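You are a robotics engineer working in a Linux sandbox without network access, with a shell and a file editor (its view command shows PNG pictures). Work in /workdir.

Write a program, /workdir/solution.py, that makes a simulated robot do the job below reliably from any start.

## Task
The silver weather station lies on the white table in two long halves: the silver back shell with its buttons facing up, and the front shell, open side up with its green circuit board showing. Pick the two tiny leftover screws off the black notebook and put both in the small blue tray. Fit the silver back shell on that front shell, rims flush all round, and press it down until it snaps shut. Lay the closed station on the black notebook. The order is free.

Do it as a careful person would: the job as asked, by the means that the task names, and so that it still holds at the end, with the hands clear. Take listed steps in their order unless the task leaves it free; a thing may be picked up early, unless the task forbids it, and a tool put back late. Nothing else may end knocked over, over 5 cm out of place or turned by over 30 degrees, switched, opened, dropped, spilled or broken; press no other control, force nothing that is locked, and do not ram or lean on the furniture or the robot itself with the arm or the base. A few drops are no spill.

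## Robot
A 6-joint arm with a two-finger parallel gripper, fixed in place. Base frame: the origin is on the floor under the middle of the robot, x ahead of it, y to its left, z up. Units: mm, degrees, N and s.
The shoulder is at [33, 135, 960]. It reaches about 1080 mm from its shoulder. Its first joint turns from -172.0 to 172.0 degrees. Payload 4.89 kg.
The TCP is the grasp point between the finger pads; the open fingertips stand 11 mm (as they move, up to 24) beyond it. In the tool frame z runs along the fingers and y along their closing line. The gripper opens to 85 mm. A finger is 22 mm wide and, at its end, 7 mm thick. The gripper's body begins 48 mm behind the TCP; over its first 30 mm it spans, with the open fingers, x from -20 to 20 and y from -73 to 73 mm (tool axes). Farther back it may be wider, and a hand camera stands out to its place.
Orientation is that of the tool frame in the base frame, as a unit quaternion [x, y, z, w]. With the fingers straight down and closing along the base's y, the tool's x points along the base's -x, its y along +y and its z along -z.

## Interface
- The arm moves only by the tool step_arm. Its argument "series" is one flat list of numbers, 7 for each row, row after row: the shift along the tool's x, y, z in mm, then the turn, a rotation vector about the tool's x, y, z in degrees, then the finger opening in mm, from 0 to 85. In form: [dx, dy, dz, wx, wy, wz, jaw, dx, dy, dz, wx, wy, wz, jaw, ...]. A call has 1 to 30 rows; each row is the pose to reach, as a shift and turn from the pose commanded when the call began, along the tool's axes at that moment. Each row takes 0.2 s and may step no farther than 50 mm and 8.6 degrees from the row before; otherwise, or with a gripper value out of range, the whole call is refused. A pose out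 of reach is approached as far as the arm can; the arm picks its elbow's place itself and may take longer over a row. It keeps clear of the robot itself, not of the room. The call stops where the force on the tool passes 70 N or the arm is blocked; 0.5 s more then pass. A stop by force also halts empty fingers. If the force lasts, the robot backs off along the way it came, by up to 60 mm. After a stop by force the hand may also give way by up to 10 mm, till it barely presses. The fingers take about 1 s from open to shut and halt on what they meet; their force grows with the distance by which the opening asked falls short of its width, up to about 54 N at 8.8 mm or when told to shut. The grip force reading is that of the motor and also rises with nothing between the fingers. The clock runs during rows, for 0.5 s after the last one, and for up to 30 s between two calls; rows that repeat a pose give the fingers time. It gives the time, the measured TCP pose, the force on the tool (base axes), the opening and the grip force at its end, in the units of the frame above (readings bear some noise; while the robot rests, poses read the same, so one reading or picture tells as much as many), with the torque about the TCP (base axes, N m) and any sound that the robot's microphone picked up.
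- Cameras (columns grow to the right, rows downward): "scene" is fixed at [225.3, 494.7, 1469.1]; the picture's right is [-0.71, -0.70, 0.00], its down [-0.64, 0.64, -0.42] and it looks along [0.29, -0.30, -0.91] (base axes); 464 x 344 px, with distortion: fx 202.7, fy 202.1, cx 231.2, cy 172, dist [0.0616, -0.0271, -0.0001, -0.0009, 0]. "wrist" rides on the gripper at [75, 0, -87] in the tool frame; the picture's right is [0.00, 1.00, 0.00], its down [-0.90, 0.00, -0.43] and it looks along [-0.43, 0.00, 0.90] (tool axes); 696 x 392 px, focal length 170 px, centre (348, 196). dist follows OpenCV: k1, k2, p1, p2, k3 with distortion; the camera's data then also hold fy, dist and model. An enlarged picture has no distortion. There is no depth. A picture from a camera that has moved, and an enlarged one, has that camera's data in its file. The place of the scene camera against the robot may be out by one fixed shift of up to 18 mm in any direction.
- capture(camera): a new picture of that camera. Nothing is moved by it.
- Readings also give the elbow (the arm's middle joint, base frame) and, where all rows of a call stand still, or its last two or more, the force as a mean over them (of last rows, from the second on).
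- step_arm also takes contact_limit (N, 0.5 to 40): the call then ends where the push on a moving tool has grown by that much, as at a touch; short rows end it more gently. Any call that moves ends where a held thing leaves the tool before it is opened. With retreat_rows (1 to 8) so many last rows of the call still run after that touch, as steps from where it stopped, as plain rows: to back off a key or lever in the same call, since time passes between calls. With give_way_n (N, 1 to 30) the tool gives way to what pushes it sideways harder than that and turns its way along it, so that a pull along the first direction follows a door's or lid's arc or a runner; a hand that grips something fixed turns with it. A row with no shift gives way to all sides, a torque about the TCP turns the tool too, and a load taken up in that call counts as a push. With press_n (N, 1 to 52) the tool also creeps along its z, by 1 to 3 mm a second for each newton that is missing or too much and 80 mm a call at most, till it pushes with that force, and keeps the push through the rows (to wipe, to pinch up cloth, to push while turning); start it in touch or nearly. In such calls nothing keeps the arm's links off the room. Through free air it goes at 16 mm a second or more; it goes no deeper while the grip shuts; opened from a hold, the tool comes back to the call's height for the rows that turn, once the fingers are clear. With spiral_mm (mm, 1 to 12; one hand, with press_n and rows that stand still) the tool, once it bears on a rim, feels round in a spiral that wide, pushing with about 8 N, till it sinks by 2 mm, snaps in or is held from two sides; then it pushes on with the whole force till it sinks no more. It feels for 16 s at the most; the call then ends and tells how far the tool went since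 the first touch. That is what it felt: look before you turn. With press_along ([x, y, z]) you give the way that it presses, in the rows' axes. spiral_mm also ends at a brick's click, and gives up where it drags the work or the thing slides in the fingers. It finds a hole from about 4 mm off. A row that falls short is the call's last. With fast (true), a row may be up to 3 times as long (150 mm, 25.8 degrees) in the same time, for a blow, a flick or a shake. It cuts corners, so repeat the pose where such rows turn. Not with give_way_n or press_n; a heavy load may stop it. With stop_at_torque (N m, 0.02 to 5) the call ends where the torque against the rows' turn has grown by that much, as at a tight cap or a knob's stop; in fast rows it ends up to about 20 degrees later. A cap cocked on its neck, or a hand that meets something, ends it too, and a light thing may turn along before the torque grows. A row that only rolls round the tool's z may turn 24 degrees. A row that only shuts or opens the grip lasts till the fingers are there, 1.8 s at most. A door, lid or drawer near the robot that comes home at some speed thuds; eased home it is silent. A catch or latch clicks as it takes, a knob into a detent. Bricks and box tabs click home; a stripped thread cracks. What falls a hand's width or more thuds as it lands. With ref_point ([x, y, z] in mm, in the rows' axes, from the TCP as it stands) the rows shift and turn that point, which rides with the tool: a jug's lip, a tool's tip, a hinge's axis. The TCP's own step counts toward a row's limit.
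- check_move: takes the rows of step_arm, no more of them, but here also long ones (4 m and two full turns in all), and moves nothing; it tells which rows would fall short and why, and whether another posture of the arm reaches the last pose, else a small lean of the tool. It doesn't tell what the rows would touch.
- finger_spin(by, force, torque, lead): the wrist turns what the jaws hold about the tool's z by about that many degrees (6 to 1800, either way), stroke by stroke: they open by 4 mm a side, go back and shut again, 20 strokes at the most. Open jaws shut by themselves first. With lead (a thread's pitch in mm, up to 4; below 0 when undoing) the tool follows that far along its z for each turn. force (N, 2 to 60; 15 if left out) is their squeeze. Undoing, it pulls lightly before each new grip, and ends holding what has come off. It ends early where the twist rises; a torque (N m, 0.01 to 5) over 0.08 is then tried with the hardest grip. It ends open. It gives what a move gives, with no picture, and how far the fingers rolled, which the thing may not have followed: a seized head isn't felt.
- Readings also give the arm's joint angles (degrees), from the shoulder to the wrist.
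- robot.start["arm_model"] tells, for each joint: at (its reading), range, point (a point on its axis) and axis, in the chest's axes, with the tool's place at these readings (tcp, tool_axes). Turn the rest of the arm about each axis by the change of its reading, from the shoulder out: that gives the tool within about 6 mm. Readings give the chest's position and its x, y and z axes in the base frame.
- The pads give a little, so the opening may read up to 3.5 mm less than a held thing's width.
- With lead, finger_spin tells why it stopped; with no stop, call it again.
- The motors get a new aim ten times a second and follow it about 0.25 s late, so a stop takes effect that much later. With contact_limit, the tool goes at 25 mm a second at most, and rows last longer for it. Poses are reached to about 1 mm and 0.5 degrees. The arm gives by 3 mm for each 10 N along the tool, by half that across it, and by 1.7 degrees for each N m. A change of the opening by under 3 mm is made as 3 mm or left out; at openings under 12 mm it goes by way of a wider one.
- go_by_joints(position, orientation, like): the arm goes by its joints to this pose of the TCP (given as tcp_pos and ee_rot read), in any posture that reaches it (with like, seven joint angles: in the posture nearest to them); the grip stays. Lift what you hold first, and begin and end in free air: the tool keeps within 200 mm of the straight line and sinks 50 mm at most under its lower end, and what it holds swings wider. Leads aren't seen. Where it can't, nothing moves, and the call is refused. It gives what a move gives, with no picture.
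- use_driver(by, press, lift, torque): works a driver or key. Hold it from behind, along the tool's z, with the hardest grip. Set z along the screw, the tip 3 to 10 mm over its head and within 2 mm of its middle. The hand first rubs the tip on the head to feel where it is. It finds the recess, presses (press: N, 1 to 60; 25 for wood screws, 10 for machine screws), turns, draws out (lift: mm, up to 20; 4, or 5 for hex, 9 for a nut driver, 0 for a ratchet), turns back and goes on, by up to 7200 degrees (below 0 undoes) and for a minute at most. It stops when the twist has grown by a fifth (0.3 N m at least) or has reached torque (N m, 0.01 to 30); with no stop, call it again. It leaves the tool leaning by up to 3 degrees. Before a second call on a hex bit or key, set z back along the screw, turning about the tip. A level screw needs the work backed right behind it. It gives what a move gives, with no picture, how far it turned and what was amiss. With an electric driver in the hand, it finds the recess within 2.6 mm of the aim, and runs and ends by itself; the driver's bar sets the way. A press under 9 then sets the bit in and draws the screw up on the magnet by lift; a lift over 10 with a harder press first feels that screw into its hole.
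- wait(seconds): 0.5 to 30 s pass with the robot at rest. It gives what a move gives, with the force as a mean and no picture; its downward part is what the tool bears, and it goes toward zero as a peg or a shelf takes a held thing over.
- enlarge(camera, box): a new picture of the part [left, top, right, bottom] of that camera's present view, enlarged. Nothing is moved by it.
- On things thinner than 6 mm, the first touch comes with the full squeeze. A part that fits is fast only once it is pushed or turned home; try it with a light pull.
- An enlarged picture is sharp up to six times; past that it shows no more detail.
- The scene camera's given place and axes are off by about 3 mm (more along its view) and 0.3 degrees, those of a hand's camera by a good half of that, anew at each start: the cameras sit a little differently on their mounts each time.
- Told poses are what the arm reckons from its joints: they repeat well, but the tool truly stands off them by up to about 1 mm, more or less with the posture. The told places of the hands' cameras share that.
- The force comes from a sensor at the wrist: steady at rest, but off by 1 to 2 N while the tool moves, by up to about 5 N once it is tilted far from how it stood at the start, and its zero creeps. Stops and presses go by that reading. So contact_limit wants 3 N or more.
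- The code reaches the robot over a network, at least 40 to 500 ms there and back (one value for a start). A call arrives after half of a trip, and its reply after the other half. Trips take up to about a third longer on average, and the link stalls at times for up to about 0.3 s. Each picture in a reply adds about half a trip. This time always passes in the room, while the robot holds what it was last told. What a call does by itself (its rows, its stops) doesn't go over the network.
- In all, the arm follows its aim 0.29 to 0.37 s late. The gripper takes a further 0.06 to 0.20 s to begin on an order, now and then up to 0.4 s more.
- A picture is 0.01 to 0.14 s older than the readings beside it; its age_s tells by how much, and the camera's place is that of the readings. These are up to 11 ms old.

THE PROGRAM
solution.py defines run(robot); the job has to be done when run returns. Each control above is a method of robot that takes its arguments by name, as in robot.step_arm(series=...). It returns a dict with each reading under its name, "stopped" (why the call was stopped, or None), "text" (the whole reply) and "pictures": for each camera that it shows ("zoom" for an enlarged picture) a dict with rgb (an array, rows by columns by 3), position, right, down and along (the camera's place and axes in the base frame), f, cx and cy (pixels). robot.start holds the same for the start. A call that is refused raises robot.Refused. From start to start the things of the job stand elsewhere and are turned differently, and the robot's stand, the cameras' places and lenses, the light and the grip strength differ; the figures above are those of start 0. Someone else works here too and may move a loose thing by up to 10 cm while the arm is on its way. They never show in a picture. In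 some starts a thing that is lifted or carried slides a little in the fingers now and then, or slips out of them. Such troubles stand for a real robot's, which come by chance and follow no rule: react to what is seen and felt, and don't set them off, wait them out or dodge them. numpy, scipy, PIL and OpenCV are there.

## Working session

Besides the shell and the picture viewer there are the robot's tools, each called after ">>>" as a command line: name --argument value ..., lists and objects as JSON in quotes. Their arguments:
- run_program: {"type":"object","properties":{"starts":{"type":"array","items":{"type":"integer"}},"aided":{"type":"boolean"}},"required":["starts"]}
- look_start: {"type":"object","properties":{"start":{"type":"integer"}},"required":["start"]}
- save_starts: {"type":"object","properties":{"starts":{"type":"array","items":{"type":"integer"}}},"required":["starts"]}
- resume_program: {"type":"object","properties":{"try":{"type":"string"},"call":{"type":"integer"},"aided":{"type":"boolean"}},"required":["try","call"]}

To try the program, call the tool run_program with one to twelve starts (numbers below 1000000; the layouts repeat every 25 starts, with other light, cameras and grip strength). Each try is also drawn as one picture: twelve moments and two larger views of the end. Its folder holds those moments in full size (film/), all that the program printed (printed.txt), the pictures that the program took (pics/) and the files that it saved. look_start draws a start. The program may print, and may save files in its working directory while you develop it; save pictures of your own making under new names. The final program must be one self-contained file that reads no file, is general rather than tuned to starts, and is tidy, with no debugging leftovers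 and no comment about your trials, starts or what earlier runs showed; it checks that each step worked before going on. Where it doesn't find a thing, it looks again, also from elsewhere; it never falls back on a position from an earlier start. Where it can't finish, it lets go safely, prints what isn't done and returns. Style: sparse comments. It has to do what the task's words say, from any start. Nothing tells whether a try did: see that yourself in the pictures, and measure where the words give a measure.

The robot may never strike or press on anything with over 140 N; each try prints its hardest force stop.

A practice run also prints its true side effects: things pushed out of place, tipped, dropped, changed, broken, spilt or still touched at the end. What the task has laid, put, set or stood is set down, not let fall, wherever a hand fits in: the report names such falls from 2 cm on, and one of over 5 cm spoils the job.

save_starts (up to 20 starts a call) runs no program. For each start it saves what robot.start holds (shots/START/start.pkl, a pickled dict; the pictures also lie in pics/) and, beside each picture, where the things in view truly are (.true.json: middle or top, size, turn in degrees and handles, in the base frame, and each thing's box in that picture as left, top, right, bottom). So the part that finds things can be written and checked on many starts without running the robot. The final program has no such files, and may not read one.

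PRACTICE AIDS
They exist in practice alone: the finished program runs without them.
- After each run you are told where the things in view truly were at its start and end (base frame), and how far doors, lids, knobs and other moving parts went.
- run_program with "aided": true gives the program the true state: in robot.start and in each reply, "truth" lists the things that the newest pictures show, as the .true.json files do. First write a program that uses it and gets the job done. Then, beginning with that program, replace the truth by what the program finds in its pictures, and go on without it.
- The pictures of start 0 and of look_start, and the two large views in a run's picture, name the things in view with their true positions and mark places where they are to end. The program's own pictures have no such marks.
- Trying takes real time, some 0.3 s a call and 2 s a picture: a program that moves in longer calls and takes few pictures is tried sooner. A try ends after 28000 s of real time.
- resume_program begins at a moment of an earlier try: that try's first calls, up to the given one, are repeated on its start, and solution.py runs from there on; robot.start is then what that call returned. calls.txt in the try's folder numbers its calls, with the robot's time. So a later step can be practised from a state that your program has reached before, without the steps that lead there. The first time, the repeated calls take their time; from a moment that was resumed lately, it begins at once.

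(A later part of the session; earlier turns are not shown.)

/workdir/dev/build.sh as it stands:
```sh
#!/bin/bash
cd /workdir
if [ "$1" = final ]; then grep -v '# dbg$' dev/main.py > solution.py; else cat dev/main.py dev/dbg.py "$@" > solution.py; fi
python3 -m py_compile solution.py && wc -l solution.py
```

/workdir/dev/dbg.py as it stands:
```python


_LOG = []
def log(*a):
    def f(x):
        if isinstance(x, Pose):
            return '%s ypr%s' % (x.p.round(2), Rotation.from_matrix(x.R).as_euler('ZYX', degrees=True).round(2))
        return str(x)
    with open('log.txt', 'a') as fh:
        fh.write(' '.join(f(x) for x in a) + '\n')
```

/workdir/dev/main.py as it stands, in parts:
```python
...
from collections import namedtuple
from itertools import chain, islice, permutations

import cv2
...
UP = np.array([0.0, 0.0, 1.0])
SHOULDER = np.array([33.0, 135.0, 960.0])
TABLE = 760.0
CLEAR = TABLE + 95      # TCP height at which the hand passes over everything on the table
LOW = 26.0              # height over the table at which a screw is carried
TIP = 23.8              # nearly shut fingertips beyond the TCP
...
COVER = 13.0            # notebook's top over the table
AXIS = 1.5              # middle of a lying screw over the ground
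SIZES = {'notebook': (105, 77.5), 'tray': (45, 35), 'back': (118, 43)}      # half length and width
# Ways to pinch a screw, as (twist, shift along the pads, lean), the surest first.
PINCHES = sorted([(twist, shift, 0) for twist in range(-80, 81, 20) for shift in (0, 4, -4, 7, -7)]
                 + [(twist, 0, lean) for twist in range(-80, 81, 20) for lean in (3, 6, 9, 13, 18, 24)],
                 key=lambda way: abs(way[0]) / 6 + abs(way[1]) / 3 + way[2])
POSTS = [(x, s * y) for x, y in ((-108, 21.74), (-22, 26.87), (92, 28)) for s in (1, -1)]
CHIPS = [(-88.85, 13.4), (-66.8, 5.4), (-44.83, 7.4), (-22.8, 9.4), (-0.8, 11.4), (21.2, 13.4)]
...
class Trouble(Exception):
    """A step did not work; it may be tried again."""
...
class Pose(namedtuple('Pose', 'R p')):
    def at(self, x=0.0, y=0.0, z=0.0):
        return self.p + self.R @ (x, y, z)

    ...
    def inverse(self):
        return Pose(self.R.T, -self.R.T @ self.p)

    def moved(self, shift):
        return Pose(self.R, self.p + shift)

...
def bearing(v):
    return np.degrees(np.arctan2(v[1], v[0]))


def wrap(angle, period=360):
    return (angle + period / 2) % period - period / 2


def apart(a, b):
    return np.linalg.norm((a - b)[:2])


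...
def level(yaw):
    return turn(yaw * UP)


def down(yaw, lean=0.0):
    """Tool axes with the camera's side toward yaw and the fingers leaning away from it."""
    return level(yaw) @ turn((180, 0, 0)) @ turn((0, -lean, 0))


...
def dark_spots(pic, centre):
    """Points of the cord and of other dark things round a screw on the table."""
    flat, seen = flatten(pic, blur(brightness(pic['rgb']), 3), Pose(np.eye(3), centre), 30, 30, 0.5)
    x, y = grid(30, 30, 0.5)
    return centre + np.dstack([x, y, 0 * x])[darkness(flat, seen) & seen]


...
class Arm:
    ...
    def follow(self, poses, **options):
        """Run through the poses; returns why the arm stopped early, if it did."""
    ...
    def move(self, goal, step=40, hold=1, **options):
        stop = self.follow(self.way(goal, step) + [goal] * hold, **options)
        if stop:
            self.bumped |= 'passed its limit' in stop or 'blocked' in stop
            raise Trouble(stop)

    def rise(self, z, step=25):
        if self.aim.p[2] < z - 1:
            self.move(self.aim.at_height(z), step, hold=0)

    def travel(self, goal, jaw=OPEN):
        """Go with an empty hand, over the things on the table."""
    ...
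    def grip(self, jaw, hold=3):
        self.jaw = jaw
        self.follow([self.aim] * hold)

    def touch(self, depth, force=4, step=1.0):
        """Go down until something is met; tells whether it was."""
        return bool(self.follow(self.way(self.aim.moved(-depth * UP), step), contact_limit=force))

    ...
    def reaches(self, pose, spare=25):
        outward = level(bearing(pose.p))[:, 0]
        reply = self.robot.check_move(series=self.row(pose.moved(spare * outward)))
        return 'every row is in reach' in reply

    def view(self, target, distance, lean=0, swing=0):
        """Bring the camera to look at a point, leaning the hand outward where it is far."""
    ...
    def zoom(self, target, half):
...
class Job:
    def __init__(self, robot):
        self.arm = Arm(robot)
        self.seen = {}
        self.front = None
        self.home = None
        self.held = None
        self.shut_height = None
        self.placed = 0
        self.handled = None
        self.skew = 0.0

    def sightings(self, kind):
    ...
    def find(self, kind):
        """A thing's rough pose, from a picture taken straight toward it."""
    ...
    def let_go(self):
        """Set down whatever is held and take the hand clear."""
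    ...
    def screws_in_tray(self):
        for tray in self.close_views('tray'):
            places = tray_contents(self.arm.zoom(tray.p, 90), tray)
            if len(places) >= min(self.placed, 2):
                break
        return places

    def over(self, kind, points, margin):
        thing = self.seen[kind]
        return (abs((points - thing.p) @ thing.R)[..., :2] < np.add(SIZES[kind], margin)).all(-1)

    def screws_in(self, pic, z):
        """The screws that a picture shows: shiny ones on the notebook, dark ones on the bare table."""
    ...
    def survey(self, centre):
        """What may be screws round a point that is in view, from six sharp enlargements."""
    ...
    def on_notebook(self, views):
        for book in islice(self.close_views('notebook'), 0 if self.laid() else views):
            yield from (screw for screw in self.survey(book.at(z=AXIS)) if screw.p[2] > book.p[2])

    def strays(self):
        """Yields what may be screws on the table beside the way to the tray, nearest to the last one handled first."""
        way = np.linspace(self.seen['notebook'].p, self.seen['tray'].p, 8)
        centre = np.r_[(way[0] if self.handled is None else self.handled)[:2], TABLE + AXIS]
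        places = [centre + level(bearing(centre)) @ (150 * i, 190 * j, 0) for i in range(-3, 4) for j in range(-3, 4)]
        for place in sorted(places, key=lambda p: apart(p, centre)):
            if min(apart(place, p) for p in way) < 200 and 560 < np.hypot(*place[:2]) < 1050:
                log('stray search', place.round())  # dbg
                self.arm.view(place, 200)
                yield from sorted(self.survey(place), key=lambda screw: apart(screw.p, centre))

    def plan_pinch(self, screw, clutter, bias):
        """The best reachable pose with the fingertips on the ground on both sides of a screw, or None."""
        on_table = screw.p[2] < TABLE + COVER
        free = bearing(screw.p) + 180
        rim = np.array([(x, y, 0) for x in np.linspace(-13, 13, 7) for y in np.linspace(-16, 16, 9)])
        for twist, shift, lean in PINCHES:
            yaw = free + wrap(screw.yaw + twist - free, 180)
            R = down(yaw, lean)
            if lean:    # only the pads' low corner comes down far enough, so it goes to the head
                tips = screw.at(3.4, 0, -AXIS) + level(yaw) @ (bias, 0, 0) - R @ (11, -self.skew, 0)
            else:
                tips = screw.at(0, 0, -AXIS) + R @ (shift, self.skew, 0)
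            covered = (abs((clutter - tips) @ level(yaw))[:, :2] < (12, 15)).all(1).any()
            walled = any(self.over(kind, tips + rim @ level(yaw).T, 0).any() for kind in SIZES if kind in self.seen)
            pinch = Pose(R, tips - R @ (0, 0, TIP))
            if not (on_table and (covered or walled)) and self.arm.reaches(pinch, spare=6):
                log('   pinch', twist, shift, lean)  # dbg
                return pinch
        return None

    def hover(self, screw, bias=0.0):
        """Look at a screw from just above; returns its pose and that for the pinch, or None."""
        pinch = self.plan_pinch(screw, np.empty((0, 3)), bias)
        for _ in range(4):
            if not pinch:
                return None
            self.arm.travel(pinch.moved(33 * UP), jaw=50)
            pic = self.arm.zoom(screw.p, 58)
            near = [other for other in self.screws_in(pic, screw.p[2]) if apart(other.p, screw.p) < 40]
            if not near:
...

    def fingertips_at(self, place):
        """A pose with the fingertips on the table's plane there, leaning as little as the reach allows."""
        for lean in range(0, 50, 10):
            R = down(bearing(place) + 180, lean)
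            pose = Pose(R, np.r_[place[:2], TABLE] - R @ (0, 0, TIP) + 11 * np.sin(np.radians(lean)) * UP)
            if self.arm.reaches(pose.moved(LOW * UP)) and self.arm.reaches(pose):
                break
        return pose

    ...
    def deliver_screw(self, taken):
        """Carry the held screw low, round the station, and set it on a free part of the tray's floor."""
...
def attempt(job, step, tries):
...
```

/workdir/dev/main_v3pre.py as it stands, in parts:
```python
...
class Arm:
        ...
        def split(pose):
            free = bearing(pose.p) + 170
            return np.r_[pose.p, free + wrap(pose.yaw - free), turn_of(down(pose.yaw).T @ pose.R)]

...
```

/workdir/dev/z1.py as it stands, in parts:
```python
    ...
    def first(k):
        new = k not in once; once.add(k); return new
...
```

```bash
cd /workdir && python3 - <<'E'
s=open('dev/main.py').read()
def rep(old,new):
    global s
    assert s.count(old)==1,(s.count(old),old)
    s=s.replace(old,new)
rep("""# Ways to pinch a screw, as (twist, shift along the pads, lean), the surest first.
PINCHES = sorted([(twist, shift, 0) for twist in range(-80, 81, 20) for shift in (0, 4, -4, 7, -7)]
                 + [(twist, 0, lean) for twist in range(-80, 81, 20) for lean in (3, 6, 9, 13, 18, 24)],
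                 key=lambda way: abs(way[0]) / 6 + abs(way[1]) / 3 + way[2])
""","""# Ways to pinch a screw, as (twist, how far beside it the fingers land, lean), the surest first.
PINCHES = sorted(product(range(-80, 81, 20), range(-16, 17, 4), (0, 3, 6, 9, 13, 18, 24, 30, 36)),
                 key=lambda way: abs(way[0]) / 6 + abs(way[1]) / 3 + way[2])
""")
rep("from itertools import chain, islice, permutations\n","from functools import lru_cache\nfrom itertools import chain, cycle, islice, permutations, product\n")
rep("""        self.handled = None
""","""        self.handled = None
        self.search_swings = cycle((0, 35, -35))
""")
a=s.index("    def strays(self):"); b=s.index("    def fingertips_at(")
s=s[:a]+'''    def strays(self):
        """Yields what may be screws on the table beside the way to the tray, nearest to the last one handled first."""
        way = np.linspace(self.seen['notebook'].p, self.seen['tray'].p, 8)
        centre = way[0] if self.handled is None else self.handled
        heading, swing = bearing(centre - SHOULDER), next(self.search_swings)
        places = [Pose(level(heading + np.degrees(180 * k / out)), SHOULDER).at(out, 0, TABLE + AXIS - SHOULDER[2])
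                  for out in (490, 640, 790, 940) for k in range(-3, 4)]
        for place in sorted(places, key=lambda p: apart(p, centre)):
            if min(apart(place, p) for p in way) < 220:
                log('stray search', place.round())  # dbg
                self.arm.view(place, 200, swing=swing)
                yield from sorted(self.survey(place), key=lambda screw: apart(screw.p, centre))

    def plan_pinch(self, screw, clutter, bias):
        """The poses in which the fingertips land on free ground and in which they shut on a screw, or None."""
        on_table = screw.p[2] < TABLE + COVER
        free = bearing(screw.p) + 180
        rim = np.array([(x, y, 0) for x in np.linspace(-13, 13, 7) for y in np.linspace(-16, 16, 9)])

        @lru_cache(None)
        def astride(twist, lean):
            yaw = free + wrap(screw.yaw + twist - free, 180)
            R = down(yaw, lean)
            if lean:    # only the pads' low corner comes down far enough, so it goes to the head
                pose = Pose(R, screw.at(3.4, 0, -AXIS) + level(yaw) @ (bias, 0, 0) - R @ (11, -self.skew, TIP))
            else:
                pose = Pose(R, screw.at(0, 0, -AXIS) - R @ (0, -self.skew, TIP))
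            return pose if self.arm.reaches(pose, spare=6) else None

        for twist, shift, lean in PINCHES:
            if pinch := astride(twist, lean):
                ground = level(pinch.yaw)
                landing = pinch.moved(shift * ground[:, 0])
                tips = landing.at(z=TIP)
                covered = (abs((clutter - tips) @ ground)[:, :2] < (12, 15)).all(1).any()
                walled = any(self.over(kind, tips + rim @ ground.T, 0).any() for kind in SIZES if kind in self.seen)
                if not (on_table and (covered or walled)) and (not shift or self.arm.reaches(landing, spare=6)):
                    log('   pinch', twist, shift, lean)  # dbg
                    return landing, pinch
        return None

    def hover(self, screw, bias=0.0):
        """Look at a screw from just above; returns its pose and those for the pinch, or None."""
        plan = self.plan_pinch(screw, np.empty((0, 3)), bias)
        for _ in range(4):
            if not plan:
                return None
            above = plan[0].moved(33 * UP)
            self.arm.travel(above, jaw=50)
            pic = self.arm.zoom(screw.p, 58)
            near = [other for other in self.screws_in(pic, screw.p[2]) if apart(other.p, screw.p) < 40]
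            if not near:
                return None
            screw = min(near, key=lambda other: apart(other.p, screw.p))
            log('   screw', screw)  # dbg
            plan = self.plan_pinch(screw, dark_spots(pic, screw.p), bias)
            if plan and apart(plan[0].p, above.p) < 5 and abs(wrap(plan[0].yaw - above.yaw)) < 12:
                break
        return plan and (screw, *plan)

    def pick_screw(self, screw):
        """Pinch a screw off the ground; tells whether it is held."""
        arm = self.arm
        for bias in (1.5, 0, 3, -1, 2, 0.7):
            sighting = self.hover(screw, bias)
            if not sighting:
                return False
            screw, landing, pinch = sighting
            self.handled = screw.p
            arm.grip(14, hold=2)
            if arm.follow(arm.way(landing.moved(3 * UP), 5) + [landing.moved(3 * UP)] * 2, contact_limit=8):
                return False
            if not arm.touch(8, force=3) or abs(arm.pose.p[2] - pinch.p[2]) > 2.5:
                return False
            if apart(landing.p, pinch.p) > 1:
                arm.follow(arm.way(arm.aim.moved(pinch.p - landing.p), 2), contact_limit=10)
            arm.grip(9.5)
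            arm.follow(arm.way(arm.aim.moved(-5 * UP), 2.5))    # bearing down, the tips cannot ride up the screw
            arm.grip(0, hold=4)
            arm.follow(arm.way(pinch.moved(7 * UP), 3))
            if arm.holding:
                return True
            log('MISS')  # dbg
        return False

'''+s[b:]
open('dev/main.py','w').write(s)
E
cat > dev/z6.py <<'E'

def run(robot):
    """Strays: a screw is set down or dropped at awkward places and has to be found and picked again."""
    rng = np.random.default_rng(int(robot.start['tcp_pos'][0] * 10) + 1)
    job = Job(robot); arm = job.arm
    attempt(job, job.close_station, 3)
    job.screws_in_tray()
    def get():
        return any(map(job.pick_screw, job.on_notebook(2)))
    held = get()
    kinds = ['tray', 'tray', 'notebook', 'back', 'cord', 'far', 'way', 'way']
    def free(p, m):
        return not any(job.over(k, p, m) for k in SIZES)
    for kind in map(str, np.concatenate([rng.permutation(kinds) for _ in range(1)])):
        try:
            if not held:
                job.let_go(); held = get()
                if not held:
                    log('TRIAL none left'); break
            way = np.linspace(job.seen['notebook'].p, job.seen['tray'].p, 30)
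            for _ in range(2000):
                p = way[rng.integers(30)] + np.r_[rng.uniform(-130, 130, 2), 0]
                r = apart(p, SHOULDER)
                if kind in SIZES: ok = free(p, 17) and job.over(kind, p, 20)
                elif kind == 'far': ok = free(p, 22) and 880 < r < 960
                elif kind == 'cord': ok = free(p, 22) and -35 < (p - job.seen['back'].p) @ level(45)[:, 0] - 200 < 0
                else: ok = free(p, 22) and min(apart(p, q) for q in way) < 40
                if ok and 600 < r < 960: break
            else:
                continue
            floor = job.fingertips_at(p)
            arm.rise(TABLE + 70, step=8)
            arm.move(floor.moved(48 * UP), step=18, hold=1)
            if not arm.holding: raise Trouble('slipped')
            if kind in SIZES:
                arm.touch(52, force=3, step=2)
                arm.move(arm.aim.moved(1.5 * UP), hold=0)
                thing = job.seen[kind]
                x, y, _ = thing.inverse().at(*p)
                n = thing.R @ ((np.sign(x), 0, 0) if abs(x) - SIZES[kind][0] > abs(y) - SIZES[kind][1] else (0, np.sign(y), 0))
                arm.grip(14); arm.rise(arm.aim.p[2] + 12, step=6); arm.grip(0)
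                if floor.tilt < 1:      # sweep it toward the wall
                    R = down(bearing(p) + 180 + wrap(bearing(n) + 90 - bearing(p) - 180, 180))
                    arm.move(Pose(R, floor.p + 16 * n + 14 * UP)); arm.touch(18, force=3, step=2)
                    arm.move(arm.aim.moved(0.4 * UP), hold=0)
                    arm.follow(arm.way(arm.aim.moved(-rng.uniform(19, 23) * n), 2), contact_limit=6)
            else:
                arm.move(floor.moved((LOW if kind == 'way' else 10) * UP), step=8)
                arm.grip(14)
            arm.rise(CLEAR, step=12)
            job.handled = p
            log('DROP', kind, p.round(), round(r))
            held = False
        except (Trouble, robot.Refused) as why:
            log('DROP trouble', why); kind = 'slip'; job.let_go(); job.handled = arm.pose.p; held = False
        for n in range(3):
            try:
                job.screws_in_tray(); job.find('notebook')
                held = any(map(job.pick_screw, job.strays()))
            except (Trouble, robot.Refused) as why:
                log('trouble', why); job.let_go()
            if held: break
        log('TRIAL', kind, 'ok' if held else 'FAIL', n, arm.reading['time_s'])
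    job.let_go()
E
dev/build.sh dev/z6.py
```

```text
1044 solution.py
```

>>> run_program --starts '[9,18,7,22]' --aided true

```text
start 9: the program ran to its end; ended at 944 s after 2028 calls; force stops 2, the hardest at 84 N; side effects: none; picture: runs/042_start9/film.png
truly, at the start (base frame, mm): screw tray middle [827.0, 656.0, 770.0], turned -70.0 degrees; silver weather station middle [565.0, 566.0, 767.0], turned -45.0 degrees; notebook middle [749.0, 354.0, 766.0], turned 45.0 degrees
truly, at the end (base frame, mm): screw tray middle [824.0, 672.0, 770.0], turned -74.0 degrees; case screw middle [854.0, 564.0, 761.0], turned -43.0 degrees; silver weather station middle [566.0, 566.0, 767.0], turned -45.0 degrees; notebook middle [744.0, 345.0, 766.0], turned 47.0 degrees; stand cord middle [864.0, 576.0, 765.0]; battery charger middle [1014.0, 520.0, 773.0], turned -41.0 degrees; charger start button middle [1031.0, 487.0, 788.0], slid to -0.0 (shut 0.0, open 1.0); grey station battery cover middle [873.0, 790.0, 762.0], turned -109.0 degrees; rechargeable tray middle [1029.0, 718.0, 767.0], turned -42.0 degrees; rechargeable battery middle [1043.0, 705.0, 771.0], turned 45.0 degrees; sponge middle [1131.0, 573.0, 776.0]; silver station back shell middle [566.0, 566.0, 782.0], turned -45.0 degrees; grey station talk button middle [768.0, 862.0, 786.0], slid to -0.0 (shut 0.0, open 1.0); toffee bag middle [916.0, 894.0, 769.0]; battery charger cord middle [1189.0, 396.0, 779.0]; grey station back shell middle [780.0, 968.0, 769.0], turned -78.0 degrees
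truly, parts that move: silver station alarm button slides from 0 (shut) to 1 (open) mm: -0 at the start, -0 to -0 on the way, -0 at the end; silver station hour button slides from 0 (shut) to 1 (open) mm: -0 at the start, -0 to -0 on the way, -0 at the end; silver station talk button slides from 0 (shut) to 1 (open) mm: -0 at the start, -0 to -0 on the way, -0 at the end; tester button slides from 0 (shut) to 1 (open) mm: -0 at the start, -0 to -0 on the way, -0 at the end; silver station unit button slides from 0 (shut) to 1 (open) mm: -0 at the start, -0 to -0 on the way, -0 at the end; silver station channel button slides from 0 (shut) to 1 (open) mm: -0 at the start, -0 to -0 on the way, -0 at the end; charger start button slides from 0 (shut) to 1 (open) mm: -0 at the start, -0 to -0 on the way, -0 at the end; grey station talk button slides from 0 (shut) to 1 (open) mm: -0 at the start, -0 to -0 on the way, -0 at the end

start 18: the program ran to its end; ended at 1403 s after 2777 calls; force stops 0; side effects: none; picture: runs/042_start18/film.png
truly, at the start (base frame, mm): screw tray middle [913.0, 588.0, 768.0], turned -164.0 degrees; silver weather station middle [601.0, 530.0, 767.0], turned -45.0 degrees; notebook middle [785.0, 318.0, 766.0], turned 45.0 degrees
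truly, at the end (base frame, mm): case screw middle [845.0, 380.0, 761.0], turned 132.0 degrees; screw tray middle [918.0, 589.0, 768.0], turned -161.0 degrees; silver weather station middle [595.0, 537.0, 767.0], turned -46.0 degrees; notebook middle [771.0, 309.0, 766.0], turned 43.0 degrees; stand cord middle [900.0, 538.0, 765.0]; silver station talk button middle [678.0, 453.0, 767.0], slid to -0.0 (shut 0.0, open 1.0); battery charger middle [1050.0, 484.0, 773.0], turned -41.0 degrees; silver station channel button middle [640.0, 518.0, 789.0], slid to -0.0 (shut 0.0, open 1.0); silver station unit button middle [631.0, 509.0, 789.0], slid to -0.0 (shut 0.0, open 1.0); silver station hour button middle [623.0, 501.0, 789.0], slid to -0.0 (shut 0.0, open 1.0); silver station alarm button middle [614.0, 493.0, 789.0], slid to -0.0 (shut 0.0, open 1.0); silver station back shell middle [595.0, 537.0, 782.0], turned -46.0 degrees; sponge middle [1167.0, 537.0, 776.0]; silver station battery cover middle [545.0, 588.0, 791.0], turned -46.0 degrees; rechargeable tray middle [1064.0, 682.0, 767.0], turned -42.0 degrees; battery charger cord middle [1225.0, 360.0, 779.0]
truly, parts that move: silver station alarm button slides from 0 (shut) to 1 (open) mm: -0 at the start, -0 to -0 on the way, -0 at the end; silver station hour button slides from 0 (shut) to 1 (open) mm: -0 at the start, -0 to -0 on the way, -0 at the end; silver station unit button slides from 0 (shut) to 1 (open) mm: -0 at the start, -0 to -0 on the way, -0 at the end; silver station talk button slides from 0 (shut) to 1 (open) mm: -0 at the start, -0 to -0 on the way, -0 at the end; tester button slides from 0 (shut) to 1 (open) mm: -0 at the start, -0 to -0 on the way, -0 at the end; silver station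 channel button slides from 0 (shut) to 1 (open) mm: -0 at the start, -0 to -0 on the way, -0 at the end; charger start button slides from 0 (shut) to 1 (open) mm: -0 at the start, -0 to -0 on the way, -0 at the end; grey station talk button slides from 0 (shut) to 1 (open) mm: -0 at the start, -0 to -0 on the way, -0 at the end

start 7: the program ran to its end; ended at 632 s after 717 calls; force stops 1, the hardest at 70 N; side effects: none; picture: runs/042_start7/film.png
truly, at the start (base frame, mm): screw tray middle [709.0, 570.0, 768.0], turned -118.0 degrees; silver weather station middle [530.0, 530.0, 767.0], turned -45.0 degrees; notebook middle [714.0, 318.0, 766.0], turned 45.0 degrees; silver station back shell middle [318.0, 743.0, 770.0], turned -45.0 degrees
truly, at the end (base frame, mm): screw tray middle [694.0, 577.0, 768.0], turned -108.0 degrees; case screw middle [831.0, 482.0, 761.0], turned -43.0 degrees; silver weather station middle [530.0, 531.0, 767.0], turned -45.0 degrees; notebook middle [715.0, 312.0, 766.0], turned 47.0 degrees; stand cord middle [829.0, 536.0, 765.0]; battery charger middle [979.0, 484.0, 773.0], turned -41.0 degrees; rechargeable tray middle [993.0, 682.0, 767.0], turned -42.0 degrees; sponge middle [1096.0, 537.0, 776.0]; grey station battery cover middle [838.0, 755.0, 762.0], turned -109.0 degrees; silver station back shell middle [530.0, 531.0, 782.0], turned -45.0 degrees; battery charger cord middle [1154.0, 360.0, 779.0]; grey station talk button middle [733.0, 826.0, 786.0], slid to -0.0 (shut 0.0, open 1.0); silver station battery cover middle [480.0, 581.0, 791.0], turned -45.0 degrees; toffee bag middle [881.0, 858.0, 769.0]; stand adapter plug middle [1155.0, 231.0, 890.0], turned -135.0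 degrees; screen cloth middle [1245.0, 478.0, 761.0], its own corners [[1137.0, 474.0, 761.0], [1246.0, 374.0, 761.0], [1348.0, 480.0, 761.0], [1240.0, 580.0, 761.0]], 100% lying open
truly, parts that move: silver station alarm button slides from 0 (shut) to 1 (open) mm: -0 at the start, -0 to -0 on the way, -0 at the end; silver station unit button slides from 0 (shut) to 1 (open) mm: -0 at the start, -0 to -0 on the way, -0 at the end; silver station talk button slides from 0 (shut) to 1 (open) mm: -0 at the start, -0 to -0 on the way, -0 at the end; tester button slides from 0 (shut) to 1 (open) mm: -0 at the start, -0 to -0 on the way, -0 at the end; battery tester slot spring slides from 0 (shut) to 2 (open) mm: -0 at the start, -0 to -0 on the way, -0 at the end; silver station hour button slides from 0 (shut) to 1 (open) mm: -0 at the start, -0 to -0 on the way, -0 at the end; silver station channel button slides from 0 (shut) to 1 (open) mm: -0 at the start, -0 to -0 on the way, -0 at the end; charger start button slides from 0 (shut) to 1 (open) mm: -0 at the start, -0 to -0 on the way, -0 at the end

start 22: the program ran to its end; ended at 2343 s after 3827 calls; force stops 0; side effects: none; picture: runs/042_start22/film.png
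truly, at the start (base frame, mm): screw tray middle [636.0, 791.0, 769.0], turned -137.0 degrees; silver weather station middle [565.0, 566.0, 767.0], turned -45.0 degrees; notebook middle [749.0, 354.0, 766.0], turned 45.0 degrees
truly, at the end (base frame, mm): screw tray middle [634.0, 793.0, 769.0], turned -137.0 degrees; silver weather station middle [566.0, 566.0, 767.0], turned -45.0 degrees; notebook middle [742.0, 350.0, 766.0], turned 44.0 degrees; silver station talk button middle [650.0, 482.0, 767.0], slid to -0.0 (shut 0.0, open 1.0); silver station unit button middle [602.0, 538.0, 789.0], slid to -0.0 (shut 0.0, open 1.0); stand cord middle [858.0, 591.0, 766.0]; silver station hour button middle [593.0, 530.0, 789.0], slid to -0.0 (shut 0.0, open 1.0); silver station channel button middle [610.0, 547.0, 789.0], slid to -0.0 (shut 0.0, open 1.0); silver station alarm button middle [585.0, 521.0, 789.0], slid to -0.0 (shut 0.0, open 1.0); battery charger middle [1014.0, 520.0, 773.0], turned -41.0 degrees; silver station back shell middle [566.0, 566.0, 782.0], turned -45.0 degrees; silver station battery cover middle [515.0, 616.0, 791.0], turned -45.0 degrees; stand adapter plug middle [1190.0, 267.0, 890.0], turned -135.0 degrees; battery charger cord middle [1189.0, 396.0, 779.0]; sponge middle [1131.0, 573.0, 776.0]; rechargeable battery middle [1043.0, 705.0, 771.0], turned 45.0 degrees
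truly, parts that move: silver station alarm button slides from 0 (shut) to 1 (open) mm: -0 at the start, -0 to -0 on the way, -0 at the end; silver station talk button slides from 0 (shut) to 1 (open) mm: -0 at the start, -0 to -0 on the way, -0 at the end; tester button slides from 0 (shut) to 1 (open) mm: -0 at the start, -0 to -0 on the way, -0 at the end; silver station hour button slides from 0 (shut) to 1 (open) mm: -0 at the start, -0 to -0 on the way, -0 at the end; silver station unit button slides from 0 (shut) to 1 (open) mm: -0 at the start, -0 to -0 on the way, -0 at the end; silver station channel button slides from 0 (shut) to 1 (open) mm: -0 at the start, -0 to -0 on the way, -0 at the end; battery tester slot spring slides from 0 (shut) to 2 (open) mm: -0 at the start, -0 to -0 on the way, -0 at the end; sensor channel switch slides from 0 (shut) to 16 (open) mm: 0 at the start, 0 to 0 on the way, 0 at the end
```

```bash
cd /workdir && for d in runs/042*; do echo == $d; grep -hE 'DROP|TRIAL|trouble|MISS|   screw|pinch|70 N|blocked' $d/log.txt | cut -c1-110 | awk '/pinch/{p=$0;next} /   screw/{sc=$2" "$3" "$4" "$5;next} {print $0, "  |", p, sc; p="";sc=""}'; done
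```

```text
== runs/042_start18
DROP far [818. 570. 771.] 897   |    pinch 0 0 0 [830.79 311.13 774.5 ]
TRIAL far ok 0 183.2   |    pinch 0 4 13 [831.24 576.28 761.5 ]
DROP tray [860. 566. 771.] 933   |  
TRIAL tray ok 0 299.3   |    pinch 0 0 0 [740.94 317.52 774.5 ]
DROP cord [868. 532. 772.] 924   |  
MISS   |    pinch 0 16 13 [865.11 531.27 761.5 ]
TRIAL cord ok 0 466.6   |    pinch 0 16 18 [857.56 562.13 761.5 ]
DROP way [860. 552. 770.] 926   |  
TRIAL way ok 0 524.3   |    pinch 0 4 13 [849.88 548.5 761.5 ]
DROP notebook [870. 368. 771.] 869   |  
MISS   |    pinch 0 -16 3 [857.72 364.06 761.5 ]
MISS   |    pinch 0 0 0 [848.6 356.26 774.5 ]
MISS   |    pinch 0 0 0 [849.06 355.08 774.5 ]
MISS   |    pinch 0 -16 3 [855.47 355.07 761.5 ]
TRIAL notebook ok 1 887.8   |    pinch 20 -8 3 [855.94 351.27 761.5 ]
DROP back [705. 438. 773.] 737   |  
MISS   |    pinch 40 16 0 [690.79 439.02 761.5 ]
TRIAL back ok 1 1120.6   |    pinch 0 8 0 [697.94 439.46 761.5 ]
DROP tray [864. 566. 771.] 936   |  
TRIAL tray ok 0 1207.8   |    pinch 0 12 13 [856.19 559.78 761.5 ]
DROP way [869. 415. 772.] 882   |  
MISS   |    pinch 60 16 36 [874.55 525.44 761.5 ]
TRIAL way ok 0 1397.8   |    pinch 0 0 0 [844.86 382.23 761.5 ]
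== runs/042_start22
DROP way [673. 638. 771.] 814   |    pinch 0 0 0 [794.67 345.4 774.5 ]
TRIAL way ok 0 189.7   |    pinch 0 0 0 [678.74 641.98 761.5 ]
DROP notebook [831. 405. 772.] 843   |  
TRIAL notebook ok 0 271.9   |    pinch 0 -12 3 [823.51 392.6 761.5 ]
DROP far [769. 640. 770.] 892   |  
MISS   |    pinch 0 0 9 [766.4 635.32 761.5 ]
MISS   |    pinch 0 0 9 [768.43 634. 761.5 ]
MISS   |    pinch 0 0 9 [770.94 632.21 761.5 ]
MISS   |    pinch 0 0 9 [773.74 629.51 761.5 ]
MISS   |    pinch 0 0 9 [775.33 627.13 761.5 ]
MISS   |    pinch 0 0 9 [776.2 627.46 761.5 ]
TRIAL far ok 0 520.2   |    pinch 0 0 0 [695.18 349.27 774.5 ]
DROP tray [652. 731. 771.] 859   |  
TRIAL tray ok 0 596.7   |    pinch 0 0 9 [654.23 733.81 761.5 ]
DROP way [634. 650. 771.] 791   |  
TRIAL way ok 0 649.0   |    pinch 0 0 0 [703.74 640.51 761.5 ]
DROP back [698. 516. 771.] 767   |  
TRIAL back ok 0 733.2   |    pinch 20 0 0 [689.99 503.51 761.5 ]
DROP tray [715. 794. 771.] 948   |  
MISS   |    pinch 0 0 36 [722.57 803.09 761.5 ]
MISS   |    pinch 0 0 36 [726.97 803.66 761.5 ]
MISS   |    pinch -20 0 36 [731.75 806.38 761.5 ]
MISS   |    pinch -40 0 36 [734.97 806.99 761.5 ]
MISS   |    pinch 0 0 9 [778.79 625.96 761.5 ]
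MISS   |    pinch 0 0 9 [781.29 625.07 761.5 ]
MISS   |    pinch 0 0 9 [783.57 623.13 761.5 ]
MISS   |    pinch 0 4 13 [785.79 620.51 761.5 ]
trouble out of reach   |    pinch -20 0 9 [789.41 618.77 761.5 ]
MISS   |    pinch 0 4 9 [788.55 618.45 761.5 ]
MISS   |    pinch 0 8 13 [791.95 617.42 761.5 ]
MISS   |    pinch 0 8 9 [794.83 615.73 761.5 ]
MISS   |    pinch 0 12 13 [796.8 612.78 761.5 ]
MISS   |    pinch 0 12 13 [799.63 611.5 761.5 ]
MISS   |    pinch 0 16 13 [802.68 610.94 761.5 ]
MISS   |    pinch 0 16 13 [807.97 607.83 761.5 ]
MISS   |    pinch 0 16 13 [809.73 606.85 761.5 ]
MISS   |    pinch 0 16 13 [811.2 604.29 761.5 ]
MISS   |    pinch 0 -16 18 [814.73 602.21 761.5 ]
MISS   |    pinch 0 16 9 [805.7 596.69 761.5 ]
MISS   |    pinch 0 16 9 [807.61 594.04 761.5 ]
trouble out of reach   |  
MISS   |    pinch 0 12 9 [808.99 593.02 761.5 ]
MISS   |    pinch 0 12 9 [809.36 590.96 761.5 ]
MISS   |    pinch 0 8 9 [810.7 588.91 761.5 ]
MISS   |    pinch 0 12 9 [811.97 586.6 761.5 ]
MISS   |    pinch 0 12 9 [813.69 583.71 761.5 ]
MISS   |    pinch 0 12 9 [816.38 581.15 761.5 ]
trouble a place to look from is out of reach   |  
TRIAL tray FAIL 2 2321.0   |  
TRIAL none left   |  
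== runs/042_start7
DROP way [713. 476. 773.] 761   |    pinch 0 0 0 [756.91 312.09 774.5 ]
TRIAL way ok 0 141.1   |    pinch 0 0 0 [736.77 494.53 761.5 ]
DROP back [665. 475. 771.] 718   |  
     > 235.8 [665.1, 320.6, 801.0] [-0.9, 0.5, 1.9] 0.0 43.2 {} stopped in row 3: the force on the tool passed   |    pinch 0 0 0 [665. 319.63 774.5 ]
MISS   |  
MISS   |    pinch 0 0 0 [661.74 322.79 774.5 ]
TRIAL back ok 0 268.1   |    pinch 0 0 0 [661.58 329.43 774.5 ]
DROP notebook [677. 457. 771.] 720   |  
TRIAL notebook ok 0 327.6   |    pinch 0 -12 3 [686.8 449.69 761.5 ]
DROP far [784. 642. 770.] 906   |  
TRIAL far ok 0 373.2   |    pinch 0 0 13 [785.72 645.9 761.5 ]
DROP tray [770. 574. 771.] 857   |  
TRIAL tray ok 0 451.3   |    pinch 0 8 0 [760.28 569.14 761.5 ]
DROP way [700. 479. 772.] 750   |  
TRIAL way ok 0 490.5   |    pinch 0 0 0 [682.79 485.51 761.5 ]
DROP tray [765. 582. 771.] 857   |  
MISS   |    pinch 40 16 0 [757.26 582.96 761.5 ]
TRIAL tray ok 0 578.9   |    pinch 0 16 0 [757.87 583.27 761.5 ]
DROP cord [840. 483. 772.] 878   |  
TRIAL cord ok 0 627.0   |    pinch 0 -12 0 [833.26 480.8 761.5 ]
== runs/042_start9
DROP way [786. 488. 772.] 832   |    pinch 0 0 0 [793.31 346.6 774.5 ]
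TRIAL way ok 0 178.2   |    pinch 0 0 0 [701.67 353.99 774.5 ]
DROP trouble stopped in row 7: the held thing left the tool; the commanded pose is now the measured one   |  
     > 214.6 [753.1, 407.6, 799.5] [0.0, 0.1, -0.7] 0.0 43.0 {} stopped in row 5: the force on the tool passed   |    pinch 0 0 0 [750.73 407.35 774.5 ]
MISS   |  
TRIAL slip ok 0 232.2   |    pinch 0 0 0 [755.7 408.96 774.5 ]
DROP cord [916. 485. 771.] 950   |  
TRIAL cord ok 0 287.2   |    pinch 0 0 13 [907.46 479.85 761.5 ]
DROP notebook [803. 443. 772.] 829   |  
TRIAL notebook ok 0 356.7   |    pinch 0 0 0 [734.49 498.51 761.5 ]
DROP back [694. 501. 771.] 756   |  
MISS   |    pinch 40 -12 3 [791.7 435.13 761.5 ]
TRIAL back ok 1 500.5   |    pinch 0 -16 3 [789.33 432.29 761.5 ]
DROP tray [842. 596. 771.] 931   |  
TRIAL tray ok 0 555.7   |    pinch 0 0 18 [838.33 594.73 761.5 ]
DROP tray [824. 592. 770.] 913   |  
MISS   |    pinch -20 16 13 [819.78 588.49 761.5 ]
MISS   |    pinch -20 16 13 [820.14 587.28 761.5 ]
MISS   |    pinch 0 16 13 [821.4 585.77 761.5 ]
MISS   |    pinch -20 -16 18 [821.35 585.99 761.5 ]
trouble out of reach   |    pinch 0 0 9 
MISS   |    pinch 0 12 9 [808.39 589.09 761.5 ]
MISS   |    pinch 0 16 9 [811.47 587.07 761.5 ]
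MISS   |    pinch 20 12 9 [814.25 586.61 761.5 ]
TRIAL tray ok 1 893.8   |    pinch 0 16 13 [815.22 586.51 761.5 ]
DROP far [854. 567. 772.] 928   |  
TRIAL far ok 0 938.9   |    pinch 0 0 18 [854.31 564.54 761.5 ]
```

```bash
cd /workdir && L=runs/042_start22/log.txt; n=$(grep -n 'DROP far' $L | cut -d: -f1); sed -n "$n,\$p" $L | grep -vE 'blob|spot' | sed -n 10,50p | cut -c1-150; grep -B6 'trouble out' $L | cut -c1-170; grep -h held $L | head -3
```

```text
   pinch 0 0 9
     > 314.3 [772.2, 638.3, 855.0] [-1.5, 0.4, 0.2] 50.0 0.0 {}   
     > 317.4 [772.1, 637.8, 817.9] [-0.8, 0.3, 0.8] 50.0 0.1 {'contact_limit': 8}   
   screw [766.31 635.44 761.5 ] ypr[-143.71    0.      0.  ]
   pinch 0 0 9
     > 322.8 [767.9, 635.3, 817.7] [-0.4, 0.1, -0.4] 50.0 0.0 {'contact_limit': 8}   
   screw [766.4  635.32 761.5 ] ypr[-139.71    0.      0.  ]
   pinch 0 0 9
     > 328.3 [767.9, 635.3, 817.7] [-0.7, -0.2, -0.2] 14.1 0.0 {}   
     > 331.1 [767.9, 635.0, 788.3] [-0.6, -0.2, 0.8] 14.1 0.2 {'contact_limit': 8}   
     > 333.0 [767.8, 634.9, 785.9] [-1.0, 0.7, 1.3] 14.1 0.0 {'contact_limit': 3} stopped in row 6: the force on the tool changed by as much as was as
     > 334.8 [767.9, 634.9, 785.9] [-0.9, 0.5, 1.2] 10.0 0.0 {}   
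     > 336.1 [767.9, 634.8, 785.9] [-2.3, -0.8, 8.4] 10.0 0.1 {}   
     > 338.9 [768.8, 635.8, 786.8] [-1.8, -0.6, 7.9] 0.0 46.6 {}   
     > 340.5 [768.8, 635.9, 792.2] [-1.7, 0.5, -0.7] 0.0 46.2 {} stopped in row 4: the held thing left the tool; the commanded pose is now the measure
MISS
   pinch 0 0 9
     > 346.2 [770.1, 635.9, 817.7] [-1.7, -0.3, -0.4] 49.6 0.0 {'contact_limit': 8}   
   screw [768.43 634.   761.5 ] ypr[-136.22    0.      0.  ]
   pinch 0 0 9
     > 351.7 [770.3, 637.1, 817.6] [-1.9, -0.2, -0.5] 13.7 0.0 {}   
     > 354.4 [772.2, 635.2, 788.2] [-0.9, 0.4, 0.5] 13.7 0.0 {'contact_limit': 8}   
     > 356.6 [772.0, 635.2, 785.9] [-0.4, 0.2, 0.5] 13.7 0.1 {'contact_limit': 3} stopped in row 7: the force on the tool changed by as much as was as
     > 358.4 [772.0, 635.2, 785.9] [-0.3, 0.0, 0.0] 9.6 0.1 {}   
     > 359.7 [772.0, 635.2, 785.9] [-1.9, -0.7, 7.8] 9.6 0.1 {}   
     > 366.3 [772.6, 635.3, 787.3] [-1.9, -0.3, 9.9] 0.0 27.1 {}   
     > 367.9 [772.7, 636.1, 792.1] [-1.8, 0.1, 0.4] 0.0 0.0 {} stopped in row 4: the held thing left the tool; the commanded pose is now the measured 
MISS
   pinch 0 0 9
     > 373.7 [769.6, 633.3, 817.7] [-1.3, 0.3, -1.1] 50.0 0.2 {'contact_limit': 8}   
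   screw [770.94 632.21 761.5 ] ypr[-133.64    0.      0.  ]
   pinch 0 0 9
     > 379.2 [769.6, 633.3, 817.7] [-1.5, 0.5, -1.0] 14.1 0.2 {}   
     > 381.9 [771.8, 631.7, 788.3] [-1.5, 0.1, 0.0] 14.1 0.1 {'contact_limit': 8}   
     > 383.9 [772.0, 631.6, 786.0] [-1.3, -0.5, 0.8] 14.1 0.0 {'contact_limit': 3} stopped in row 6: the force on the tool changed by as much as was a
     > 385.6 [772.0, 631.6, 786.0] [-1.4, -0.2, 0.2] 10.0 0.1 {}   
     > 387.0 [772.0, 631.6, 786.0] [-2.8, -1.5, 7.8] 10.0 0.1 {}   
     > 389.8 [772.4, 631.9, 786.7] [-1.0, 0.3, 8.9] 0.0 46.2 {}   
     > 391.3 [772.8, 631.6, 791.9] [-1.4, 0.1, -0.5] 0.0 45.7 {} stopped in row 4: the held thing left the tool; the commanded pose is now the measure
MISS
   pinch 0 0 9
   blob 11.2 x 4.3 area 37
   blob 11.2 x 4.3 area 37
   screw [789.41 618.77 761.5 ] ypr[-127.8    0.     0. ]
   pinch -20 0 9
     > 1290.4 [786.5, 620.7, 853.6] [-1.3, 0.1, 0.1] 50.0 0.0 {}   
     > 1291.9 [790.0, 617.2, 853.5] [-1.5, -0.3, 0.2] 50.0 0.1 {}   SHORT
trouble out of reach
--
     > 1955.4 [811.3, 593.6, 785.9] [-3.5, -2.2, 8.1] 8.1 0.0 {}   
     > 1957.5 [811.5, 594.3, 787.5] [-1.9, -0.3, 2.2] 0.0 11.0 {} stopped in row 1: the held thing left the tool; the commanded pose is now the measured one  
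     > 1959.0 [810.7, 594.7, 792.4] [-1.6, -0.1, 0.2] 0.0 11.9 {}   
MISS
stray search [905. 485. 762.]
     > 1961.8 [809.8, 593.2, 843.4] [-1.7, -0.5, -0.3] 0.0 11.8 {}   SHORT
trouble out of reach
   held [-8.25 -1.76  0.52] ypr[-1.7991e+02  7.0000e-02  1.7988e+02]
   held [-7.76 -1.55  0.5 ] ypr[-1.7990e+02  9.0000e-02  1.7977e+02]
   held [-7.98 -1.66  0.69] ypr[-1.7989e+02  1.5000e-01  1.7978e+02]
```

```bash
cd /workdir && grep -n "skew" dev/main_v1.py dev/main_v2.py dev/main_v3pre.py dev/main_v3.py | cut -c1-170; cat > dev/sk.py <<'E'
import glob,re,os,numpy as np,sys
num=lambda s:[float(x) for x in re.findall(r'-?\d+\.?\d*(?:e[-+]\d+)?',s)]
for d in sorted(glob.glob('runs/0*')):
    p=d+'/log.txt'
    if not os.path.exists(p): continue
    L=open(p).read().split('\n'); skew=None; scr=None; out=[]; pend=None; tcp=None; tw=None
    for l in L:
        if l.startswith('   held'): skew=num(l)[1]
        if l.startswith('   pinch'): tw=num(l)
        if l.startswith('   screw'):
            v=num(l); s=np.array(v[:2])
            if pend is not None:
                s0,yaw,t,tw0=pend
                free=np.degrees(np.arctan2(s0[1],s0[0]))+180
                y=free+(yaw+tw0[0]-free+90)%180-90
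                ty=np.array([np.sin(np.radians(y)),-np.cos(np.radians(y))])   # tool y
                if np.linalg.norm(s-s0)<8: out.append((round((t-s0)@ty,1),round((s-t)@ty,1)))
                pend=None
            scr=(s,v[3])
        if "'contact_limit': 3" in l: tcp=np.array(num(l)[1:3])
        if l.startswith('MISS') and scr and tw and len(tw)==3: pend=(*scr,tcp,tw)
    if out and skew is not None: print(d,'skew',skew,'(tcp-screw, after-tcp):',[tuple(map(float,o)) for o in out[:9]])
E
python3 dev/sk.py
```

```text
dev/main_v1.py:421:        self.skew = 0.0
dev/main_v1.py:492:        self.skew = self.held.p[1]      # the shell is truly centred, so this is the camera's error
dev/main_v1.py:600:            arm.move(Pose(down(screw.yaw), screw.at(0, self.skew, TIP + 3)), step=8, hold=2)
dev/main_v2.py:467:        self.skew = 0.0
dev/main_v2.py:537:        self.skew = self.held.p[1]      # the shell is truly centred, so this is the camera's error
dev/main_v2.py:687:            arm.move(Pose(down(screw.yaw), screw.at(0, self.skew, TIP + 3)), step=5, hold=2, contact_limit=8)
dev/main_v3pre.py:501:        self.skew = 0.0
dev/main_v3pre.py:571:        self.skew = self.held.p[1]      # the shell is truly centred, so this is the camera's error
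dev/main_v3pre.py:719:                tips = screw.at(3.4, 0, -AXIS) + level(yaw) @ (bias, 0, 0) - R @ (11, -self.skew, 0)
dev/main_v3pre.py:721:                tips = screw.at(0, 0, -AXIS) + R @ (shift, self.skew, 0)
dev/main_v3.py:552:        self.skew = 0.0
dev/main_v3.py:623:        self.skew = self.held.p[1]      # the shell is truly centred, so this is the camera's error
dev/main_v3.py:788:                tips = screw.at(3.4, 0, -AXIS) + level(yaw) @ (bias, 0, 0) - R @ (11, -self.skew, 0)
dev/main_v3.py:790:                tips = screw.at(0, 0, -AXIS) + R @ (shift, self.skew, 0)
runs/031_start17 skew -0.29 (tcp-screw, after-tcp): [(0.6, -0.4), (-0.7, 0.9)]
runs/031_start23 skew 1.08 (tcp-screw, after-tcp): [(1.1, -3.6)]
runs/031_start24 skew -0.9 (tcp-screw, after-tcp): [(-1.4, 0.2)]
runs/033_start20 skew 0.58 (tcp-screw, after-tcp): [(0.1, 1.3), (0.9, -0.3), (0.1, -4.6)]
runs/033_start206 skew 0.43 (tcp-screw, after-tcp): [(0.3, 0.2), (0.4, -6.4)]
runs/033_start215 skew -1.15 (tcp-screw, after-tcp): [(-0.8, -0.3), (-1.0, -1.5), (-0.7, -1.5)]
runs/036_start106 skew -0.51 (tcp-screw, after-tcp): [(-1.3, 0.2), (-0.5, -0.9)]
runs/036_start120 skew 0.67 (tcp-screw, after-tcp): [(0.1, 6.0), (0.1, 0.7), (0.3, -0.2), (0.5, -0.7), (1.5, 0.0)]
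runs/039_start21 skew -2.13 (tcp-screw, after-tcp): [(-1.1, -2.0)]
runs/040_start9 skew -0.79 (tcp-screw, after-tcp): [(0.6, -0.8)]
runs/042_start18 skew -1.47 (tcp-screw, after-tcp): [(-1.7, 0.5), (-1.6, -2.5), (-0.8, -6.0), (1.7, -4.7)]
runs/042_start22 skew -1.37 (tcp-screw, after-tcp): [(-1.2, -1.1), (-1.6, -1.4), (-1.2, -2.7), (-1.7, -1.1), (-1.5, 1.1), (-1.9, -1.1), (-1.6, -1.6), (-2.6, -0.1), (-1.2, -1.3)]
runs/042_start7 skew 1.62 (tcp-screw, after-tcp): [(1.4, 3.0), (1.8, 2.7), (1.8, -3.7)]
runs/042_start9 skew -0.75 (tcp-screw, after-tcp): [(-0.3, -4.8), (-3.0, 0.4), (-1.8, 0.2), (-2.2, 0.6), (-0.7, 1.1), (-0.9, -1.7), (0.0, -1.6), (-0.2, -0.6)]
```

```bash
cd /workdir && python3 - <<'E'
s=open('dev/main.py').read()
def rep(old,new,n=1):
    global s
    assert s.count(old)==n,(s.count(old),old)
    s=s.replace(old,new)
rep("-self.skew, TIP))","self.skew, TIP))",2)
rep("spare=6)","spare=15)",2)
rep("cycle((0, 35, -35))","cycle((0, 25, -25))")
rep("(490, 640, 790, 940)","(480, 630, 780, 930)")
open('dev/main.py','w').write(s)
s=open('dev/z6.py').read()
rep("""    held = get()
    kinds""","""    if get():
        try: job.deliver_screw([])
        except Trouble as why: log('trouble', why); job.let_go()
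    held = get()
    kinds""")
open('dev/z6.py','w').write(s)
E
grep -n "skew\|spare" dev/main.py; cat > dev/st6.sh <<'E'
#!/bin/bash
cd /workdir; for d in runs/$1*; do echo == $d $(grep '   held' $d/log.txt | tail -1 | cut -c1-30); grep -hE 'DROP|TRIAL|trouble|MISS|   screw|pinch|70 N|blocked|stray' $d/log.txt | cut -c1-90 | awk '/stray/{k++;next} /pinch/{p=$2" "$3" "$4;next} /   screw/{sc=$2" "$3" "$4" "$5" "$6;next} {print $0, "|", p, sc, (k?"views "k:""); p="";sc="";k=0}'; done
E
chmod +x dev/st6.sh; dev/build.sh dev/z6.py
```

```text
512:    def reaches(self, pose, spare=25):
514:        reply = self.robot.check_move(series=self.row(pose.moved(spare * outward)))
553:        self.skew = 0.0
624:        self.skew = self.held.p[1]      # the shell is truly centred, so this is the camera's error
793:                pose = Pose(R, screw.at(3.4, 0, -AXIS) + level(yaw) @ (bias, 0, 0) - R @ (11, self.skew, TIP))
795:                pose = Pose(R, screw.at(0, 0, -AXIS) - R @ (0, self.skew, TIP))
796:            return pose if self.arm.reaches(pose, spare=15) else None
805:                if not (on_table and (covered or walled)) and (not shift or self.arm.reaches(landing, spare=15)):
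1047 solution.py
```

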